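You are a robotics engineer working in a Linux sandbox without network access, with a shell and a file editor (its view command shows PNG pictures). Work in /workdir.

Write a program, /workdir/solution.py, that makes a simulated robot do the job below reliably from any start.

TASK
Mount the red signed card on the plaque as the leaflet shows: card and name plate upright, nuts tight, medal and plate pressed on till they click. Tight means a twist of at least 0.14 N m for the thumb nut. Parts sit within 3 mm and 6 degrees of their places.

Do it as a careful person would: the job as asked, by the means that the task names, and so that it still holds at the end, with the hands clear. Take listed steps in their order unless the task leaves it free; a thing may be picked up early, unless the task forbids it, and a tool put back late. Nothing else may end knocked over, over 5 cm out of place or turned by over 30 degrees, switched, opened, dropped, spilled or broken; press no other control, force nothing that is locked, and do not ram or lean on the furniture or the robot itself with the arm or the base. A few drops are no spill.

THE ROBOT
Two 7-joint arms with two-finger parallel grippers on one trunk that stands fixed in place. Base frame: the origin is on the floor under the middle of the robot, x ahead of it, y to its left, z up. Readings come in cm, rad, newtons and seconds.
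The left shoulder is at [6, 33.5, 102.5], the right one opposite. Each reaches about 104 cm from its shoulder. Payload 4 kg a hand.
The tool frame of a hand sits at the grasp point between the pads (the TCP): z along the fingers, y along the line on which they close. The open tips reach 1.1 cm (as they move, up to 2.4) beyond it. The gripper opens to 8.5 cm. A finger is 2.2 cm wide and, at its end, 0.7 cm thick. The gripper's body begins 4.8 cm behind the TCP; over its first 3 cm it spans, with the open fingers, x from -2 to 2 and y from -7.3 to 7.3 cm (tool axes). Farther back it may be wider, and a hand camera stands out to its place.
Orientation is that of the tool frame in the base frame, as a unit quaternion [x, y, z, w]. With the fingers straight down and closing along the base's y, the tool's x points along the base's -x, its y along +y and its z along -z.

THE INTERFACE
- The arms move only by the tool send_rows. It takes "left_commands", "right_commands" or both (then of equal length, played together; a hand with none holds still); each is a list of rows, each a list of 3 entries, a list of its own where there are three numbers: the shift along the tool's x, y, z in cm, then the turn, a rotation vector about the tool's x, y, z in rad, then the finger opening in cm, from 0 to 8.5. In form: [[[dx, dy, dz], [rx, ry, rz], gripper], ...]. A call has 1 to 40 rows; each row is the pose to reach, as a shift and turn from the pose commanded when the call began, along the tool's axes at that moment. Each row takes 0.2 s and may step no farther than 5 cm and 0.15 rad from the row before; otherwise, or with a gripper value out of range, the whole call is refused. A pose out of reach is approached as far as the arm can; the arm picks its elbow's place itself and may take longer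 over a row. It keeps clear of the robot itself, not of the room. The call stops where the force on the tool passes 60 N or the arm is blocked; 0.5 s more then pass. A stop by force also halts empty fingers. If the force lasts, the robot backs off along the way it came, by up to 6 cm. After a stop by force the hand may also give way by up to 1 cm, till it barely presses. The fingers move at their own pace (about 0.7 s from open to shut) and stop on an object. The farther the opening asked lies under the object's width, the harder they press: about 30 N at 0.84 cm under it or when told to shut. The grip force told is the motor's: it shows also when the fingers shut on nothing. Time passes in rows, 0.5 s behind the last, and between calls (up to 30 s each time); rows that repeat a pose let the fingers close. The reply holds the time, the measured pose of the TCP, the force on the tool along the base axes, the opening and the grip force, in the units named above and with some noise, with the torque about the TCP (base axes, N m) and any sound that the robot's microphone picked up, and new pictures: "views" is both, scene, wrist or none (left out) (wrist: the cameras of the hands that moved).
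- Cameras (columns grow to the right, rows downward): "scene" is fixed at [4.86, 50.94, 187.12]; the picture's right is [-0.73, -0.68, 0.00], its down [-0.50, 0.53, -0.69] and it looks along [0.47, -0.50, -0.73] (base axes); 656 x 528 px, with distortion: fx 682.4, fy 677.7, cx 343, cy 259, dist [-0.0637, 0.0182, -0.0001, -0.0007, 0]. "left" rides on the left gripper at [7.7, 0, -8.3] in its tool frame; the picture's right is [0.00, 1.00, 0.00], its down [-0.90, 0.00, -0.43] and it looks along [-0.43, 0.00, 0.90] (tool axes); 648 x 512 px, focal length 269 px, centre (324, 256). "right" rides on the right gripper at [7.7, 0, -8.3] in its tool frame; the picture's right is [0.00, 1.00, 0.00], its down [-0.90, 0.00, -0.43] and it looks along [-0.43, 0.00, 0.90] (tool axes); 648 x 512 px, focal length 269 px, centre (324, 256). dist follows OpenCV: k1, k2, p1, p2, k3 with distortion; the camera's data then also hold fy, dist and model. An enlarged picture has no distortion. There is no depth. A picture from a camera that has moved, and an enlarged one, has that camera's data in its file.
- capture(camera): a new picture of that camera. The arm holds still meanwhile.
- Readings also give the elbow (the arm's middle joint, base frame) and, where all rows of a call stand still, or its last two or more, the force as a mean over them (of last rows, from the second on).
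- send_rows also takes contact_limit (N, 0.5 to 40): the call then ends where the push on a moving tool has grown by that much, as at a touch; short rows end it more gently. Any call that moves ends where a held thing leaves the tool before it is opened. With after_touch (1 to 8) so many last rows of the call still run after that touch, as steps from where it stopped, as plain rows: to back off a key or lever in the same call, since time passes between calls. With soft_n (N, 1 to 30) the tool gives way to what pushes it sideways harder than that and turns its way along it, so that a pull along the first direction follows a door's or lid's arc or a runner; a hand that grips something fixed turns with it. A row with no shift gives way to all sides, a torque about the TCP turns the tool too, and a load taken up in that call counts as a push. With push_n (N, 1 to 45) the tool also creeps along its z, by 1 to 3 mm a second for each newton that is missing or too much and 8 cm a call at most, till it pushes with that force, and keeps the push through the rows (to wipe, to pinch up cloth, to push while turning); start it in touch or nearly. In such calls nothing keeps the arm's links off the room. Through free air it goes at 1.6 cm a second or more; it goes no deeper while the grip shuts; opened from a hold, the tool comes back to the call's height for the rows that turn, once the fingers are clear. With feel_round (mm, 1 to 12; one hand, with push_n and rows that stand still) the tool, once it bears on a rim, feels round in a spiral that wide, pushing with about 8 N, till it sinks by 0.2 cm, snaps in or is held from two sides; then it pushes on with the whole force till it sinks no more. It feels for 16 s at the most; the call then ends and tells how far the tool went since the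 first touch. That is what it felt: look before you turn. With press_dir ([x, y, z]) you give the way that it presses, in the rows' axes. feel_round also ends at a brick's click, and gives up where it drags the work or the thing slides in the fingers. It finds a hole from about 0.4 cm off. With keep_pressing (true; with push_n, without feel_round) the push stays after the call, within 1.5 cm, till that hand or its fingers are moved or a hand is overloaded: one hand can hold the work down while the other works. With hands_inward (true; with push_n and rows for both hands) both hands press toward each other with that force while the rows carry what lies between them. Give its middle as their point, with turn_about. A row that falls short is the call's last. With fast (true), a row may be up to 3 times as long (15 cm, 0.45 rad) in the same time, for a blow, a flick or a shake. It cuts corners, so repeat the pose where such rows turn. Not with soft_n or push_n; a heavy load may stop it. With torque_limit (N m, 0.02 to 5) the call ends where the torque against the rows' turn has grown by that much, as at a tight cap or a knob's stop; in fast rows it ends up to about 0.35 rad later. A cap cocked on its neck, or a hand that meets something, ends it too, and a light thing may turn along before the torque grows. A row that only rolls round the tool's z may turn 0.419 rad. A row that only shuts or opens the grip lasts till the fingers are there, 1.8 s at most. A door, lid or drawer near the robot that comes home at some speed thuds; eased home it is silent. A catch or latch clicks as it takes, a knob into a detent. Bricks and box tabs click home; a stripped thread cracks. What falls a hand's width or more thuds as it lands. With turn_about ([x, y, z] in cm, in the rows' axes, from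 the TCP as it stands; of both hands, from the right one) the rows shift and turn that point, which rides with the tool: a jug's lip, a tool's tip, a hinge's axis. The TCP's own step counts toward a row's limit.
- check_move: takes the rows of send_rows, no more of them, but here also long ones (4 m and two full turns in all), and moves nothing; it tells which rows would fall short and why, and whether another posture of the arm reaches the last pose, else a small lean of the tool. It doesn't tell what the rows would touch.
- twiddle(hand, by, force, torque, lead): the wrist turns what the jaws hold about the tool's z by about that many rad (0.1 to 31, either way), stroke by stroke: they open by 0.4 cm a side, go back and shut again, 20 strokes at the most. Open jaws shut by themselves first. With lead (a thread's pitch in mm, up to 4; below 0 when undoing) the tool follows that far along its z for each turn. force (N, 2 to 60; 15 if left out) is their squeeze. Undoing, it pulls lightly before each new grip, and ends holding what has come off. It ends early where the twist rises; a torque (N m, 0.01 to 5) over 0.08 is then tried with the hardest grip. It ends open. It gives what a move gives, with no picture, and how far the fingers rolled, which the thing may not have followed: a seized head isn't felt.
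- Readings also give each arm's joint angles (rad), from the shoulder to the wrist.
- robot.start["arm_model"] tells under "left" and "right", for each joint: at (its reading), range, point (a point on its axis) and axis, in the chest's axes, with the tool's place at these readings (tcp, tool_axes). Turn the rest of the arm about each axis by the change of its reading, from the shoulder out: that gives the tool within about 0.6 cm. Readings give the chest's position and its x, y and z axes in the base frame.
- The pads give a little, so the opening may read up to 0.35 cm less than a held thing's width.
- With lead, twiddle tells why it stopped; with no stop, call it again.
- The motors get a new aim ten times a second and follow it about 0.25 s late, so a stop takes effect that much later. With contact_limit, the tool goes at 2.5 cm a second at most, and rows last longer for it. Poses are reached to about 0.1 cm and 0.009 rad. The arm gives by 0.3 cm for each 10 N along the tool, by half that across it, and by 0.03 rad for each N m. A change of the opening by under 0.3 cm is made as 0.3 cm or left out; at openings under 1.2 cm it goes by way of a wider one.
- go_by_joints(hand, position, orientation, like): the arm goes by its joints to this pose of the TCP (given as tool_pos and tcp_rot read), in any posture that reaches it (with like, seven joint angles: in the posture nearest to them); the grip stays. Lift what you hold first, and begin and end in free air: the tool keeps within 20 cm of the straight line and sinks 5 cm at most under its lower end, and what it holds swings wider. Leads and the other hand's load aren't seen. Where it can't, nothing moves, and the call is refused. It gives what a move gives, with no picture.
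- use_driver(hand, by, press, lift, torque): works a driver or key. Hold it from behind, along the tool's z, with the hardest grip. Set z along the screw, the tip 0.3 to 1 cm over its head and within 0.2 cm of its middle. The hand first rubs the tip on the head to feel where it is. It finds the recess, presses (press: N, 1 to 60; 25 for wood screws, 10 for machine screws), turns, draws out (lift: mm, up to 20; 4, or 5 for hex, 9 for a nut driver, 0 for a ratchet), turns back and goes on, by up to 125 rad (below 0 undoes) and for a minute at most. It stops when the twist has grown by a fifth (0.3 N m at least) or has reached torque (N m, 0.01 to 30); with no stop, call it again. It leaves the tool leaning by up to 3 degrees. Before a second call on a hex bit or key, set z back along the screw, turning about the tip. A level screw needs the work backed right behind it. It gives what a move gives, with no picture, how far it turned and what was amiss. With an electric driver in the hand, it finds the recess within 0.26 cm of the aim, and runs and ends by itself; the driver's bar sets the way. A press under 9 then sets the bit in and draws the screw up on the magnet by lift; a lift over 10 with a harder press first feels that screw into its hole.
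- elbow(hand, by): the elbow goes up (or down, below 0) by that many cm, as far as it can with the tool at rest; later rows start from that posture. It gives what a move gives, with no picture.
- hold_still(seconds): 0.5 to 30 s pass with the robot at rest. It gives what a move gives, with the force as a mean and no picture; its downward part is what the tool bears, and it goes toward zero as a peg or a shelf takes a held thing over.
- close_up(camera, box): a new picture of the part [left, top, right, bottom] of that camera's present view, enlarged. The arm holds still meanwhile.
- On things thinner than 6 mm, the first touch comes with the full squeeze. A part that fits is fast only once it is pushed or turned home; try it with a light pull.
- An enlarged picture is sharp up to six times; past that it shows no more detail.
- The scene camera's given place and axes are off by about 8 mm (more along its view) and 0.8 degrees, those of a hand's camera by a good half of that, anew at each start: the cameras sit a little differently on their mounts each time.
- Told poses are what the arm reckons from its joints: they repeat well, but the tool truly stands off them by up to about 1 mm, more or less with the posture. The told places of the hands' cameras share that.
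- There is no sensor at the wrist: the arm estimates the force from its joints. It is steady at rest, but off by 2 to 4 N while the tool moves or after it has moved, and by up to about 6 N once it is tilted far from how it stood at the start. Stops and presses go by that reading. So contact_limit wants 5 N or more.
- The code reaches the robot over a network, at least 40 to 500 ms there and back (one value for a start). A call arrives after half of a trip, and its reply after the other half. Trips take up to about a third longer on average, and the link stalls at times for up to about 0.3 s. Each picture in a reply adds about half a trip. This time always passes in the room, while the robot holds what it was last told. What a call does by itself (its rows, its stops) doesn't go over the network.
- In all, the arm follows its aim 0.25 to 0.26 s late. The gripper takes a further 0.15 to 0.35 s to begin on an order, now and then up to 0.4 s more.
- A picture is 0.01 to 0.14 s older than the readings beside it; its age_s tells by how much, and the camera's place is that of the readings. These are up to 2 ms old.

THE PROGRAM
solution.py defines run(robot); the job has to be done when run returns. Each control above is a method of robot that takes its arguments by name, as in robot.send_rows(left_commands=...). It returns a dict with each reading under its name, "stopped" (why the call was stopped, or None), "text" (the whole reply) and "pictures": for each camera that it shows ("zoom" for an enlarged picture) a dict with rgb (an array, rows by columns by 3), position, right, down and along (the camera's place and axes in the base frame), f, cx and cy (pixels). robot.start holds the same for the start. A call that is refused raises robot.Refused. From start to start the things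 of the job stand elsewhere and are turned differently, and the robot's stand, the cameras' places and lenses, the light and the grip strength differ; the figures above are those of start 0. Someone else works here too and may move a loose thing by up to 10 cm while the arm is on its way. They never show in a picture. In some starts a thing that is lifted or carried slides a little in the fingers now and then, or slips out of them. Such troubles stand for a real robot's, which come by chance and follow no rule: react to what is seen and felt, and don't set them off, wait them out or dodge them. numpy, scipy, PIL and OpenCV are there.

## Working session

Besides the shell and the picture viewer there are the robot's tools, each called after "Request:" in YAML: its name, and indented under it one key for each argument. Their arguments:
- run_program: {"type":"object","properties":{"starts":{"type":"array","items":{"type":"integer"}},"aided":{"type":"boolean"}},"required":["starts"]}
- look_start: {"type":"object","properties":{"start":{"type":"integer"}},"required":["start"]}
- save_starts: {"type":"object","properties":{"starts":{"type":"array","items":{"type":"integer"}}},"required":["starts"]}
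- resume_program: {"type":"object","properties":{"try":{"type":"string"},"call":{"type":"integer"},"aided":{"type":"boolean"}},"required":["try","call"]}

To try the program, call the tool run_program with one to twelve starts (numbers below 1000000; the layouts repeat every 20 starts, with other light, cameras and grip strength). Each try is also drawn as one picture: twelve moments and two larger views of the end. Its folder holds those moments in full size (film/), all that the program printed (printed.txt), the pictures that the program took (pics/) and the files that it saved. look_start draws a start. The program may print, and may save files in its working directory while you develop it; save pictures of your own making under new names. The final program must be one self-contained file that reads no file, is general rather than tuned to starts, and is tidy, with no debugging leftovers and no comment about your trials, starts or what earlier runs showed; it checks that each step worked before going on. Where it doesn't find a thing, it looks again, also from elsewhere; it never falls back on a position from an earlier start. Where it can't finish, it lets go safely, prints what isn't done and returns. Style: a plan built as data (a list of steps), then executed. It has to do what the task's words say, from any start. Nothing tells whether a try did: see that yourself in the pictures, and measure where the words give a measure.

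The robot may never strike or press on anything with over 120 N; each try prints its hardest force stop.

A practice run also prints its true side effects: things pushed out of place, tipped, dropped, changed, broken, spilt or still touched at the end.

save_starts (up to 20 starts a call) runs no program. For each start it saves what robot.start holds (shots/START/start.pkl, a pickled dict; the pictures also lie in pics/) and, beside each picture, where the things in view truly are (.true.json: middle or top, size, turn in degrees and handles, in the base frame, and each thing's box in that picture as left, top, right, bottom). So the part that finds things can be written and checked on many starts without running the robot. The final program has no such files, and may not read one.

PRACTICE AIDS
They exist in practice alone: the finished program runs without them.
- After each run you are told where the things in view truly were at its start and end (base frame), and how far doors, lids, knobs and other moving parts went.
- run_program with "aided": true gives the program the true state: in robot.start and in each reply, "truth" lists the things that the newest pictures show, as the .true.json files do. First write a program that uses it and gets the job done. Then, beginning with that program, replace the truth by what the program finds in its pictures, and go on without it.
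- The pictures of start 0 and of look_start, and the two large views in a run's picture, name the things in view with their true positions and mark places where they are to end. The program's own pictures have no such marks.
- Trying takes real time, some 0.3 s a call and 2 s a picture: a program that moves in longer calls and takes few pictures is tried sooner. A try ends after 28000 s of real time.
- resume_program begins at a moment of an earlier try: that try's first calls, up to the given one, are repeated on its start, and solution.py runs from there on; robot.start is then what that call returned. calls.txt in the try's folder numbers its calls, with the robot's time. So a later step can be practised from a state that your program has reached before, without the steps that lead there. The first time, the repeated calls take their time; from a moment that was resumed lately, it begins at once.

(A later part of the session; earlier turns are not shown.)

```bash
cd /workdir && wc -l src/*.py && ls runs tmp dev
```

```text
  115 src/10_base.py
  267 src/20_arm.py
  142 src/30_shapes.py
   69 src/35_kinds.py
   79 src/40_fit.py
  169 src/50_find.py
  188 src/60_bench.py
  207 src/70_eyes.py
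  218 src/80_grasps.py
  190 src/90_hands.py
  189 src/95_job.py
 1833 total
dev:
collect.py
exp1.py
exp2.py
log.py
reach.py

runs:
002_start0
003_start0
004_start0
005_start0
006_start0
007_start0
008_start0
009_start0
010_start22
010_start23
010_start30
010_start37
011_start40
011_start41
011_start42
011_start43
011_start44
011_start45
011_start46
011_start47
011_start48
011_start49
011_start50
011_start51
012_start60
012_start71
012_start75
013_start60
014_start60
015_start64
015_start65
016_start65
017_start60
017_start66
017_start67

tmp:
__pycache__
a.png
b.png
ba.py
c1.py
c2.py
cal.py
cal_cam.txt
cal_tool.txt
dims.py
dv.py
ed.py
f1.pkl
f1.py
f2.py
f3.py
g1.py
geo.py
handm.py
leaf.png
lk_calib.py
m1.png
m2.png
mont.py
mounts.pkl
mounts_cam.pkl
mounts_tool.pkl
o.png
o0.txt
o1.txt
p1.py
p2.py
parts.png
s1.py
sc0.png
sc12.png
sc18.png
sc6.png
st.py
t1.py
t2.py
t3.py
t4.py
t4b.py
t5.py
t6.py
t7.py
t_bed.py
t_cal.py
t_hold.py
t_meas.py
t_plan.py
t_plate.py
truth.py
viz.py
```

```bash
cd /workdir && cat src/10_base.py src/20_arm.py src/30_shapes.py src/35_kinds.py
```

```text
"""Mount the red signed card on the walnut plaque, in the order of the leaflet.

Lengths are in cm, angles in rad, forces in N. Poses are 4x4 matrices in the base frame. A part's
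own frame has its origin in the middle of its top face, x along its reading direction and z out of
that face.
"""
import heapq
from dataclasses import dataclass, field, replace
from functools import lru_cache
from itertools import islice, product

import cv2
import numpy as np
from scipy.ndimage import gaussian_filter1d
from scipy.optimize import least_squares, linprog
from scipy.spatial.transform import Rotation

UP = np.array([0.0, 0.0, 1.0])


class Setback(Exception):
    """An attempt went wrong in a way that looking and trying again may mend."""


# ---------------------------------------------------------------------------------------------
# Poses
# ---------------------------------------------------------------------------------------------

def shift(x=0.0, y=0.0, z=0.0):
    pose = np.eye(4)
    pose[:3, 3] = x, y, z
    return pose


def turn(x=0.0, y=0.0, z=0.0):
    pose = np.eye(4)
    pose[:3, :3] = cv2.Rodrigues(np.array([x, y, z], float))[0]
    return pose


def inverse(pose):
    undone = np.eye(4)
    undone[:3, :3], undone[:3, 3] = pose[:3, :3].T, -pose[:3, 3] @ pose[:3, :3]
    return undone


def apply(pose, points):
    return np.asarray(points, float) @ pose[:3, :3].T + pose[:3, 3]


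def placed(pose, position):
    """The pose with its orientation kept and another position."""
    moved = pose.copy()
    moved[:3, 3] = position
    return moved


def rotvec(pose):
    return Rotation.from_matrix(pose[:3, :3]).as_rotvec()


def nudge(change):
    """Pose made of a shift (the first three numbers) and a turn (the last three)."""
    return shift(*change[:3]) @ turn(*change[3:6])


def between(start, end, share):
    step = inverse(start) @ end
    return start @ nudge(share * np.r_[step[:3, 3], rotvec(step)])


def apart(one, other):
    """The distance and the angle between two poses."""
    step = inverse(one) @ other
    return np.linalg.norm(step[:3, 3]), np.linalg.norm(rotvec(step))


def heading(pose):
    return np.arctan2(pose[1, 0], pose[0, 0])


def tilt(pose):
    """Angle between the pose's z axis and the vertical, either way up."""
    return np.arccos(min(1.0, abs(pose[2, 2])))


def unit(vectors):
    vectors = np.asarray(vectors, float)
    return vectors / np.maximum(np.linalg.norm(vectors, axis=-1, keepdims=True), 1e-9)


def wrap(angle):
    return (angle + np.pi) % (2 * np.pi) - np.pi


def swing(source, target):
    """The shortest turn that takes one direction to another."""
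    axis = np.cross(source, target)
    return turn(*unit(axis) * np.arctan2(np.linalg.norm(axis), np.dot(source, target)))


def off_line(start, through, point):
    """How far a point lies off the line through two others."""
    return np.linalg.norm(np.cross(unit(through - start), point - start))


def pointing_down(position, camera_side):
    """Tool pose with the fingers straight down and the camera towards the given heading."""
    return shift(*position) @ turn(z=camera_side) @ turn(x=np.pi)


def corners(xs, ys, zs):
    return np.array(list(product(xs, ys, zs)), float)


# ---------------------------------------------------------------------------------------------
# The hand's shape, its camera and the arm
# ---------------------------------------------------------------------------------------------

MAX_OPENING = 8.5
WRIST_ROLL_LIMIT = 2.85


def tip_reach(opening):
    """How far the fingertips stand beyond the TCP; they swing on a parallel linkage."""
    return np.sqrt(5.715 ** 2 - (opening / 2 - 0.58) ** 2) - 3.28


def hand_blocks(opening):
    """Fingers, links, palm, body and camera: each block by two rectangles (xs, ys, z), tool frame."""
    gap, tip = opening / 2, tip_reach(opening)
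    finger = [(((-1.1, 1.1), (gap, gap + 0.75), tip), ((-1.1, 1.1), (gap, gap + 1.35), tip - 1.6)),
              (((-1.1, 1.1), (gap, gap + 1.35), tip - 1.6), ((-1.1, 1.1), (gap, gap + 1.35), tip - 3.9)),
              (((-1.9, 1.9), (gap + 0.1, gap + 3.3), tip - 3.9), ((-2, 2), (gap + 0.1, gap + 3.3), tip - 5.4)),
              (((-2, 2), (gap + 0.1, gap + 3.3), tip - 5.4), ((-2, 2), (0.7, 7.3), -7.8))]
    mirrored = [[(xs, (-ys[0], -ys[1]), z) for xs, ys, z in block] for block in finger]
    boxes = [((-3.6, 3.6), (-3.6, 3.6), -6.3, -7.8), ((-4, 4), (-4, 4), -7.8, -28),
             ((6, 10.2), (-1.6, 1.6), -8.2, -12.5), ((0, 8.3), (-4.7, 4.7), -13.5, -17.5),
             ((-6, 0), (-2, 2), -8.5, -13.5)]
    return finger + mirrored + [((xs, ys, front), (xs, ys, back)) for xs, ys, front, back in boxes]


@lru_cache(maxsize=64)
def hand_points(opening):
    """Points all over the hand, and the room each should keep: more the farther from the tips."""
    points = []
    for block in hand_blocks(opening):
        grids = [corners(np.linspace(*xs, 4), np.linspace(*ys, 3), (z,)) for xs, ys, z in block]
        points += [*np.linspace(*grids, 4)]
    points = np.vstack(points)
    return points, np.minimum(0.06 + 0.06 * (tip_reach(opening) - points[:, 2]), 1.0)


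class View:
    """One picture of a hand's camera, with the pose of the tool when it was taken."""

    def __init__(self, picture, tool, mount, opening):
        self.rgb = np.ascontiguousarray(picture["rgb"])
        self.smooth = cv2.GaussianBlur(self.rgb.astype(np.float32), (0, 0), 0.7)
        self.focal = picture["f"]
        self.middle = np.array([picture["cx"], picture["cy"]])
        self.size = np.array(self.rgb.shape[1::-1])
        self.tool, self.camera, self.opening = tool, tool @ mount, opening
        self.eye = self.camera[:3, 3]
        self.open_to_view = np.ones(self.rgb.shape[:2], np.uint8)
        for block in hand_blocks(opening)[:9]:
            hull = np.vstack([corners(xs, ys, (z,)) for xs, ys, z in block])
            outline = np.clip(self.project(apply(tool, hull)), -2e4, 2e4).astype(np.int32)
            cv2.fillConvexPoly(self.open_to_view, cv2.convexHull(outline), 0)

    def project(self, points):
        local = (np.asarray(points, float) - self.eye) @ self.camera[:3, :3]
        return self.focal * local[..., :2] / np.maximum(local[..., 2:], 0.1) + self.middle

    def rays(self, pixels):
        flat = (np.asarray(pixels, float) - self.middle) / self.focal
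        local = np.concatenate([flat, np.ones(flat.shape[:-1] + (1,))], -1)
        return unit(local @ self.camera[:3, :3].T)

    def shows(self, pixels):
        """Which pixels lie in the picture and are not covered by the hand."""
        inside = np.all((pixels >= 1) & (pixels < self.size - 2), -1)
        index = np.clip(pixels, 0, self.size - 1).astype(int)
        return inside & (self.open_to_view[index[..., 1], index[..., 0]] > 0)

    def flatten(self, plane, shape, scale):
        """The picture as laid on a plane, and where it is valid.

        Columns run along the plane's x and rows along its y, `scale` pixels to the cm; the
        plane's origin is in the middle.
        """
        steps = plane[:3, :2] / scale
        origin = plane[:3, 3] - steps @ (np.array(shape) - 1) / 2 - self.eye
        lens = np.array([[self.focal, 0, self.middle[0]], [0, self.focal, self.middle[1]], [0, 0, 1]])
        warp = lens @ self.camera[:3, :3].T @ np.c_[steps, origin]
        shrink = self.focal / np.linalg.norm(plane[:3, 3] - self.eye) / scale
        source = cv2.GaussianBlur(self.rgb, (0, 0), 0.4 * shrink) if shrink > 1.5 else self.rgb
        flags = cv2.WARP_INVERSE_MAP | cv2.INTER_LINEAR
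        image = cv2.warpPerspective(source, warp, shape, flags=flags, borderMode=cv2.BORDER_REPLICATE)
        valid = cv2.warpPerspective(self.open_to_view, warp, shape, flags=cv2.WARP_INVERSE_MAP)
        columns, rows = np.meshgrid(np.arange(shape[0]), np.arange(shape[1]))
        ahead = warp[2, 0] * columns + warp[2, 1] * rows + warp[2, 2] > 0
        return image, (valid > 0) & ahead


def on_plane(plane, shape, scale, pixels):
    """Base-frame points of pixels in a picture made by View.flatten."""
    flat = (np.asarray(pixels, float) - (np.array(shape) - 1) / 2) / scale
    return plane[:3, 3] + flat @ plane[:3, :2].T


class Arm:
    """One arm: its readings, its reach, its moves and its camera.

    measured: the tool's pose as last read; every move lands a little off at random
    pose: the pose last commanded, kept true by the readings at rest; `doubt` is its variance
        in units of one reading's
    holding, held: the thing between its fingers and that thing's pose in the tool frame
    clicks: how many clicks have been heard during its moves
    """

    def __init__(self, robot, name):
        self.robot, self.name = robot, name
        self.pose, self.doubt, self.moved = np.eye(4), 1.0, False
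        self.read(robot.start)
        self.grip = MAX_OPENING
        self.holding, self.held, self.clicks = None, None, 0
        model = robot.start["arm_model"][name]
        chest = np.eye(4)
        chest[:3, :3] = np.transpose(robot.start["chest axes"])
        chest[:3, 3] = robot.start["chest position"]
        self.shoulder, elbow, wrist, tcp = apply(chest, [*model["point"][1:6:2], model["tcp"]])
        self.upper, self.fore, self.hand = np.linalg.norm(
            np.diff([self.shoulder, elbow, wrist, tcp], axis=0), axis=1)
        self.side = np.sign(self.shoulder[1])
        self.lens = robot.start["pictures"][name]
        camera = placed(np.eye(4), self.lens["position"])
        camera[:3, :3] = Rotation.from_matrix(
            np.c_[self.lens["right"], self.lens["down"], self.lens["along"]]).as_matrix()
        self.mount = inverse(self.measured) @ camera

    def read(self, reply, crept=False):
        self.measured = shift(*reply[f"{self.name}_tool_pos"])
        self.measured[:3, :3] = Rotation.from_quat(reply[f"{self.name}_tcp_rot"]).as_matrix()
        distance, angle = apart(self.pose, self.measured)
        if crept or reply.get("stopped") or distance > 0.3 or angle > 0.02:
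            self.pose, self.doubt = self.measured, 4.0
        self.joints = np.array(reply[f"{self.name}_joint angles"])
        self.opening = reply[f"{self.name}_opening"]
        self.squeeze = reply[f"{self.name}_grasp_force"]
        self.force = np.array(reply[f"{self.name}_wrist_force"])
        self.elbow = np.array(reply[f"{self.name}_elbow"])
        return reply

    @property
    def position(self):
        return self.measured[:3, 3]

    @property
    def roll(self):
        """Clockwise turn of the wrist from the middle of its range."""
        return self.side * self.joints[6]

    def links(self, pose):
        """With the elbow up: the vectors from the shoulder to the elbow and to the wrist."""
        span = pose[:3, 3] - self.hand * pose[:3, 2] - self.shoulder
        length = np.linalg.norm(span)
        along = span / length
        run = min(self.upper, (length ** 2 + self.upper ** 2 - self.fore ** 2) / (2 * length))
        return along * run + unit(UP - along * along[2]) * np.sqrt(self.upper ** 2 - run ** 2), span

    def posture(self, pose):
        """With the elbow up: reach to spare (cm), the wrist's bend and the wrist's roll."""
        elbow, span = self.links(pose)
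        length = np.linalg.norm(span)
        spare = min(self.upper + self.fore - length, length - 26.0)
        forearm = pose[:3, :3].T @ unit(span - elbow)
        return spare, np.arccos(np.clip(forearm[2], -1, 1)), -np.arctan2(forearm[1], forearm[0])

    def within_reach(self, pose, margin=3.5):
        """The pose drawn towards the shoulder as far as the arm's length demands."""
        inward = unit((self.shoulder - pose[:3, 3]) * [1, 1, 0])
        for _ in range(80):
            if np.linalg.norm(self.links(pose)[1]) < self.upper + self.fore - margin:
                break
            pose = shift(*0.5 * inward) @ pose
        return pose

    def rolled_to(self, pose, roll):
        """The pose turned about its own z so that the wrist has the given roll."""
        return pose @ turn(z=roll - self.posture(pose)[2])

    def line(self, start, goal, step=4.5):
        """Poses along a straight line, turning the way round that the wrist's range allows."""
        first, last = self.posture(start)[2], self.posture(goal)[2]
        if np.allclose(start, self.pose):
            first = self.roll + wrap(first - self.roll)
        lean = rotvec(swing(start[:3, 2], goal[:3, 2]))
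        span = goal[:3, 3] - start[:3, 3]

        def at(share):
            pose = placed(turn(*lean * share) @ start, start[:3, 3] + span * share)
            return self.rolled_to(pose, first + (last - first) * share)

        count = int(np.ceil(max(np.linalg.norm(span) / step, np.hypot(np.linalg.norm(lean), last - first) / 0.12, 1)))
        return [at(index / count) for index in range(1, count + 1)]

    def call(self, control, goal=None, **arguments):
        """Use one of the robot's controls, which commands the tool to `goal` if that is known."""
        try:
            reply = getattr(self.robot, control)(**arguments)
        except self.robot.Refused as refusal:
            raise Setback(f"the {self.name} arm refused: {refusal}") from refusal
        if goal is not None:
            self.pose, self.moved = goal, True
        self.clicks += any(line.startswith("heard") and ("snap" in line or "click" in line)
                           for line in reply["text"].splitlines())
        return self.read(reply, "push_n" in arguments)

    def send(self, path, opening, **options):
        """Send base-frame poses as the rows of one call; tell whether they ran without a stop."""
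        rows = [[step[:3, 3].tolist(), rotvec(step).tolist(), float(opening)] for step in inverse(self.pose) @ path]
        self.grip = opening
        return not self.call("send_rows", path[-1], **{f"{self.name}_commands": rows}, **options)["stopped"]

    def follow(self, path, opening=None, **options):
        """Go through base-frame poses in steps that a row can take; tell whether that ran without a stop."""
        for _ in range(12):
            rows = []
            for start, end in zip([self.pose, *path], path):
                count = int(np.ceil(max(*np.divide(apart(start, end), (4.6, 0.135)), 1)))
                rows += [between(start, end, index / count) for index in range(1, count + 1)]
            if not self.send(rows[:20], self.grip if opening is None else opening, **options):
                break
            if not (path := rows[20:]):
                return True
        return False

    def move(self, goal, opening=None, step=4.5, **options):
        return self.follow(self.line(self.pose, goal, step), opening, **options)

    def unwind(self, goal):
        """Go to an upright pose in free air by the joints, ending with the elbow up."""
        elbow, span = self.links(goal)
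        _, bend, roll = self.posture(goal)
        like = [-self.side * np.arctan2(span[1], span[0]),
                np.arctan2(elbow @ unit(span * [1, 1, 0]), elbow[2]), 0.0,
                np.arccos(unit(elbow) @ unit(span - elbow)), 0.0, bend, self.side * roll]
        self.call("go_by_joints", goal, hand=self.name, position=goal[:3, 3].tolist(), like=np.array(like).tolist(),
                  orientation=Rotation.from_matrix(goal[:3, :3]).as_quat().tolist())

    def raise_elbow(self):
        sag = self.shoulder[2] + self.links(self.pose)[0][2] - self.elbow[2]
        if sag > 4.0:
            self.call("elbow", hand=self.name, by=float(sag))

    def fingers(self, opening):
        self.send([self.pose], opening)

    def grips(self):
        return self.squeeze > 5.0

    def rest(self):
        """Let the arm come to rest in free air, and weigh its reading into the commanded pose."""
        self.call("hold_still", seconds=0.5)
        if self.moved:
            gain = (self.doubt + 0.15) / (self.doubt + 1.15)
            self.pose, self.doubt, self.moved = between(self.pose, self.measured, gain), gain, False

    def look(self, points):
        """Come to rest and take an enlarged picture that just holds the given points."""
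        self.rest()
        whole = View(self.lens, self.measured, self.mount, self.opening)
        pixels = np.clip(whole.project(points), 0, whole.size)
        low, high = pixels.min(0), pixels.max(0)
        size = whole.size * np.clip(((high - low) / whole.size).max(), 1 / 6, 1)
        low = np.clip((low + high - size) / 2, 0, whole.size - size)
        box = [int(value) for value in (*low, *(low + size))]
        picture = self.robot.close_up(camera=self.name, box=box)["pictures"]["zoom"]
        return View(picture, self.measured, self.mount, self.opening)


# ---------------------------------------------------------------------------------------------
# The shapes of the things on the table
# ---------------------------------------------------------------------------------------------

LIGHT, DARK, ANY = 1, -1, 0


def oblong(width, height, x=0.0, y=0.0):
    return np.array([[-1, -1], [1, -1], [1, 1], [-1, 1]]) * [width / 2, height / 2] + [x, y]


def disc(radius, x=0.0, y=0.0, sides=24):
    """A regular polygon whose flats stand at the given radius."""
    angles = (np.arange(sides) + 0.5) * 2 * np.pi / sides
    return np.c_[np.cos(angles), np.sin(angles)] * radius / np.cos(np.pi / sides) + [x, y]


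def at_height(outline, height):
    return np.c_[outline, np.full(len(outline), height)]


class Shape:
    """A thing made of upright convex prisms, with marks drawn on its faces.

    solids: (outline, bottom, top, tone against the background or None if its edges do not show)
    marks: (outline, height, tone of the inside against the outside)
    """

    def __init__(self, solids, marks=(), spacing=0.2):
        self.solids, self.marks, self.spacing = solids, marks, spacing
        self.faces, self.opaque, lines = [], [], []
        for outline, bottom, top, tone in solids:
            low, high = at_height(outline, bottom), at_height(outline, top)
            normals = np.vstack([unit(np.cross(np.roll(low, -1, 0) - low, UP)), UP, -UP])
            self.faces.append((normals, np.sum(normals * np.vstack([low, high[0], low[0]]), 1)))
            if tone is not None:
                self.opaque.append(self.faces[-1])
                ends = np.vstack([np.roll(low, -1, 0), np.roll(high, -1, 0), high])
                lines += [(start, end, tone, False) for start, end in zip(np.vstack([low, high, low]), ends)]
        for outline, height, tone in marks:
            ring = at_height(outline, height)
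            lines += [(start, end, tone, True) for start, end in zip(ring, np.roll(ring, -1, 0))]
        samples = []
        for start, end, tone, drawn in lines:
            count = max(1, round(np.linalg.norm(end - start) / spacing))
            samples += [(start + (end - start) * (index + 0.5) / count, unit(end - start), tone, drawn)
                        for index in range(count)]
        self.points, self.tangents, self.tones, self.drawn = map(np.array, zip(*samples))
        self.hull = np.vstack([at_height(outline, z) for outline, *heights, _ in solids for z in heights])
        self.radius = np.linalg.norm(self.hull[:, :2], axis=1).max()
        self.low, self.high = self.hull.min(0), self.hull.max(0)

    @lru_cache(maxsize=None)
    def box(self, margin=0.0, count=2):
        """A grid of points through the shape's bounding box, widened by a margin."""
        return corners(*np.linspace(self.low - margin, self.high + margin, count).T)

    @lru_cache(maxsize=None)
    def filling(self):
        """Points close together all through the shape."""
        counts = np.ceil((self.high - self.low) / 0.4).astype(int) + 1
        points = corners(*map(np.linspace, self.low, self.high, counts))
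        return points[self.distance(points) < 0.01]

    @staticmethod
    def meets(points, rays, solids):
        """How far along each ray from its point it first meets one of the solids."""
        first = np.full(len(points), np.inf)
        for normals, offsets in solids:
            slopes = rays @ normals.T
            crossings = (offsets - points @ normals.T) / np.where(abs(slopes) < 1e-9, 1e-9, slopes)
            enter = np.where(slopes <= -1e-9, crossings, -np.inf).max(1)
            leave = np.where(slopes > -1e-9, crossings, np.inf).min(1)
            first = np.where(enter < leave, np.minimum(first, enter), first)
        return first

    def depth(self, eye, points):
        """How far behind each point the sight line through it first meets the shape."""
        return self.meets(points, unit(points - eye), self.opaque or self.faces)

    def distance(self, points):
        """About how far each point lies outside the shape."""
        return np.min([(points @ normals.T - offsets).max(1) for normals, offsets in self.faces], 0)

    def edges(self, eye):
        """Contours and marks seen from the eye: indices, directions across them, tone on that side."""
        across = unit(np.cross(self.tangents, self.points - eye))
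        one, other = (self.depth(eye, self.points + side * across) for side in (0.002, -0.002))
        seen = abs(np.minimum(one, other)) < 0.12
        contour = np.maximum(one, other) > 0.3
        tones = self.tones * np.where(self.drawn | (one < other), 1, -1)
        chosen = np.flatnonzero(seen & (self.drawn | contour))
        return chosen, across[chosen], tones[chosen]


HOLES = [(x, y) for x in (-2.3, 2.3) for y in (-5.7, 5.7)]
FRAME_X, STUD_HEIGHT = -4.0, 2.5
STUDS = [(FRAME_X + x, y) for x, y in HOLES]
MEDAL_HOLE, PLATE_SLOT = (5.0, 3.6), (5.0, -3.6)
HALF_BALL = np.array([(-1.005 * u, 0.58 * (1 - u ** 2)) for u in np.linspace(-1, 1, 13)[:-1]])
FOOTBALL = np.vstack([HALF_BALL, -HALF_BALL])

PLAQUE = Shape([(oblong(18, 16), -2.2, 0, DARK)]
               + [(disc(0.3, *stud, sides=16), 0, STUD_HEIGHT - 0.06, ANY) for stud in STUDS],
               [(oblong(1.1, 1.1, *MEDAL_HOLE), 0, DARK), (oblong(3.3, 0.9, *PLATE_SLOT), 0, DARK)], 0.25)
BED = Shape([(oblong(7, 13.2), -1.2, -0.4, ANY)]
            + [(oblong(7, 2.08, 0, y), -0.5, 0, ANY) for y in (-5.56, 5.56)]
            + [(oblong(0.25, 1.7, x, y), -0.5, 0, ANY) for x in (-3.375, 3.375) for y in (-3.75, 3.75)],
            [(disc(0.35, *hole, sides=16), 0, ANY) for hole in HOLES]
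            + [(np.array([(-3.2, y), (3.2, y)]), 0, ANY) for y in (-4.52, 4.52)])
CARD = Shape([(oblong(6.35, 8.89), -0.3, 0, None)],
             [(oblong(6.35, 8.89), 0, LIGHT), (oblong(5.84, 5.58, 0, 1.395), 0, DARK)])
COVER = Shape([(oblong(0.16, 13.04, x), -0.52, -0.08, LIGHT) for x in (-3.37, 3.37)]
              + [(oblong(6.9, 0.16, 0, y), -0.52, -0.08, LIGHT) for y in (-6.44, 6.44)]
              + [(disc(0.51, *hole, sides=16), -0.52, -0.08, LIGHT) for hole in HOLES]
              + [(oblong(7, 13.2), -0.6, 0, None)],
              [(disc(0.35, *hole, sides=16), -0.08, DARK) for hole in HOLES])
NUT = Shape([(disc(1.02, sides=12), -1.0, 0, ANY), (disc(0.65), -1.4, -0.9, ANY)],
            [(disc(0.33), 0, DARK), (disc(0.33)[::-1], -1.4, DARK), (disc(0.65), -1.4, ANY)], 0.1)
MEDAL = Shape([(disc(1.8, sides=36), -0.76, -0.15, ANY), (oblong(1.0, 1.0), -1.5, -0.7, ANY),
               (disc(1.68, sides=36), -0.2, 0, ANY)],
              [(disc(1.27, sides=64), 0, LIGHT), (disc(1.2, sides=64), 0, DARK), (FOOTBALL, 0, ANY)], 0.15)
PLATE = Shape([(oblong(5.4, 2.6), -0.78, -0.08, ANY), (oblong(5.24, 2.44), -0.8, 0, ANY),
               (oblong(3.2, 0.8), -1.5, -0.7, ANY)],
              [(oblong(4.2, 0.36, 0, 0.44), 0, DARK), (oblong(3.04, 0.34, 0, -0.51), 0, DARK),
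               (oblong(5.32, 2.52), -0.04, ANY)], 0.1)
LONG_LINE_ENDS = [corners(np.linspace(side * 1.65, side * 2.1, 12), np.linspace(0.33, 0.6, 6), (0,))
                  for side in (-1, 1)]
FRAME_RAILS, CARD_RAILS = [(x, 2.4) for x in (-5.2, 5.2)], [(x, 4.0) for x in (-5.2, 5.2)]
RAIL_HEIGHT = 1.2
FRAME_REST = Shape([(oblong(20, 19), -0.8, 0, ANY)]
                   + [(oblong(4.8, 1.2, x, y + gap), 0, RAIL_HEIGHT, None) for x, y in FRAME_RAILS for gap in (-3, 3)],
                   spacing=0.4)
CARD_REST = Shape([(oblong(20, 19), -0.8, 0, ANY), (oblong(1.9, 1.9, -5.0, -5.6), 0, 1.1, None),
                   (oblong(4.0, 1.8, 4.8, -5.6), 0, 1.1, None)]
                  + [(oblong(4.8, 1.2, x, y + gap), 0, RAIL_HEIGHT, None) for x, y in CARD_RAILS for gap in (-2.5, 2.5)],
                  spacing=0.4)
LEAFLET = Shape([(oblong(42, 29.7, 0, 14.85), -17, 0, None)], [(oblong(42, 29.7, 0, 14.85), 0, LIGHT)], 0.5)
LEAFLET_FOOT = Shape([(oblong(42, 3, 0, 1.5), -0.1, 0, None)], [(oblong(42, 3, 0, 1.5), 0, LIGHT)], 0.5)
LEAFLET_SLOPE = 1.10


@dataclass(frozen=True, eq=False)
class Kind:
    """What is known of a kind of thing before it is seen.

    paint: (colour, outline, hole in that outline or None, weight) for telling it from other things
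    height: how far above the table its top face usually lies
    sure: the score from which a fit of its shape is believed
    alike: in how many turns about its z it looks and fits the same
    lies: turns by which it may lie otherwise than face up
    grips: (angle of the closing line, width, how far off the middle it may run) for each way to take it
    waist: how far under the top face the pads hold it; bite: how far past that the tips may go
    squeeze: how far under its width the fingers are sent
    """
    name: str
    shape: Shape
    paint: tuple = ()
    height: float = 0.0
    sure: float = 0.0
    alike: int = 1
    lies: tuple = ()
    grips: tuple = ()
    waist: float = 0.0
    bite: float = 0.0
    squeeze: float = 0.85


def tipped(angles, ways):
    return tuple(turn(angle * np.cos(way), angle * np.sin(way))
                 for angle in angles for way in np.arange(ways) * 2 * np.pi / ways)


def card_paint(colour):
    return (colour, oblong(5.8, 3.6, 0, 2.3), None, 1), ("white", oblong(6, 2.6, 0, -3), None, 1)


def rest_paint(*load):
    return ("grey", oblong(19.5, 18.5), None, 1), ("grey", oblong(24, 23), oblong(21.5, 20.5), -1), *load


plaque = Kind("plaque", PLAQUE,
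              (("walnut", oblong(18, 16), None, 1), ("walnut", oblong(22, 20), oblong(20, 18), -0.5)),
              height=2.2, sure=0.24)
leaflet = Kind("leaflet", LEAFLET, sure=0.3)
leaflet_foot = Kind("foot of the leaflet", LEAFLET_FOOT,
                    (("white", oblong(42, 1.2, 0, 0.7), None, 1), ("white", oblong(47, 3.5), oblong(43, 3.5, 0, 1.3), -1)))
frame_rest = Kind("rest of bed and cover", FRAME_REST, rest_paint(("black", oblong(6, 12, 5.2, 2.4), None, 1)),
                  height=0.8, sure=0.3)
card_rest = Kind("rest of the cards", CARD_REST,
                 rest_paint(("white", oblong(16, 2.6, 0, 1), None, 1), ("blue", oblong(16, 4, 0, 6), None, 2)),
                 height=0.8, sure=0.3)
other_card = Kind("blue card", CARD, card_paint("blue"), height=2.3, sure=0.42)
bed = Kind("card bed", BED, (("black", oblong(7, 13.2), None, 1), ("black", oblong(11, 17), oblong(9, 15), -0.8)),
           height=3.2, sure=0.36, alike=2, lies=tipped([0.25], 4), grips=((0, 7.0, 5.4),), waist=0.8, bite=0.3)
card = Kind("red card", CARD, card_paint("red"), height=2.3, sure=0.42, lies=tipped([0.25, 0.5], 4),
            grips=((0, 6.35, 3.3),), waist=0.15, bite=0.25, squeeze=0.42)
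cover = Kind("cover", COVER, (("line", oblong(7.0, 13.2), oblong(6.4, 12.6), 1),),
             height=2.6, sure=0.34, alike=2, lies=tipped([0.25], 4), grips=((0, 7.0, 5.4),), waist=0.3, bite=0.22)
nut = Kind("thumb nut", NUT, (("yellow", disc(0.95), disc(0.35), 1), ("yellow", disc(2.3), disc(1.5), -1)),
           height=1.6, sure=0.36, alike=12, lies=tipped([0.8], 8) + tipped([np.pi / 2], 16) + (turn(x=np.pi),),
           grips=tuple((step * np.pi / 6, 2.06, 0.0) for step in range(6)), waist=0.5, bite=0.5)
medal = Kind("medal", MEDAL,
             (("green", disc(1.5), disc(0.9), 1), ("red", FOOTBALL, None, 1), ("green", disc(2.8), disc(2.1), -1)),
             height=1.9, sure=0.42, alike=2, lies=tipped([0.45], 6),
             grips=tuple((step * np.pi / 12, 3.6, 0.0) for step in range(12)), waist=0.45, bite=0.28)
plate = Kind("name plate", PLATE, (("yellow", oblong(5.2, 2.3), None, 1), ("yellow", oblong(8, 5.2), oblong(6.2, 3.4), -1)),
             height=1.9, sure=0.38, lies=tipped([0.3, 0.65], 2) + (turn(y=0.45), turn(y=-0.45)),
             grips=((0, 5.4, 0.0), (np.pi / 2, 2.6, 2.1)), waist=0.4, bite=0.33)
```

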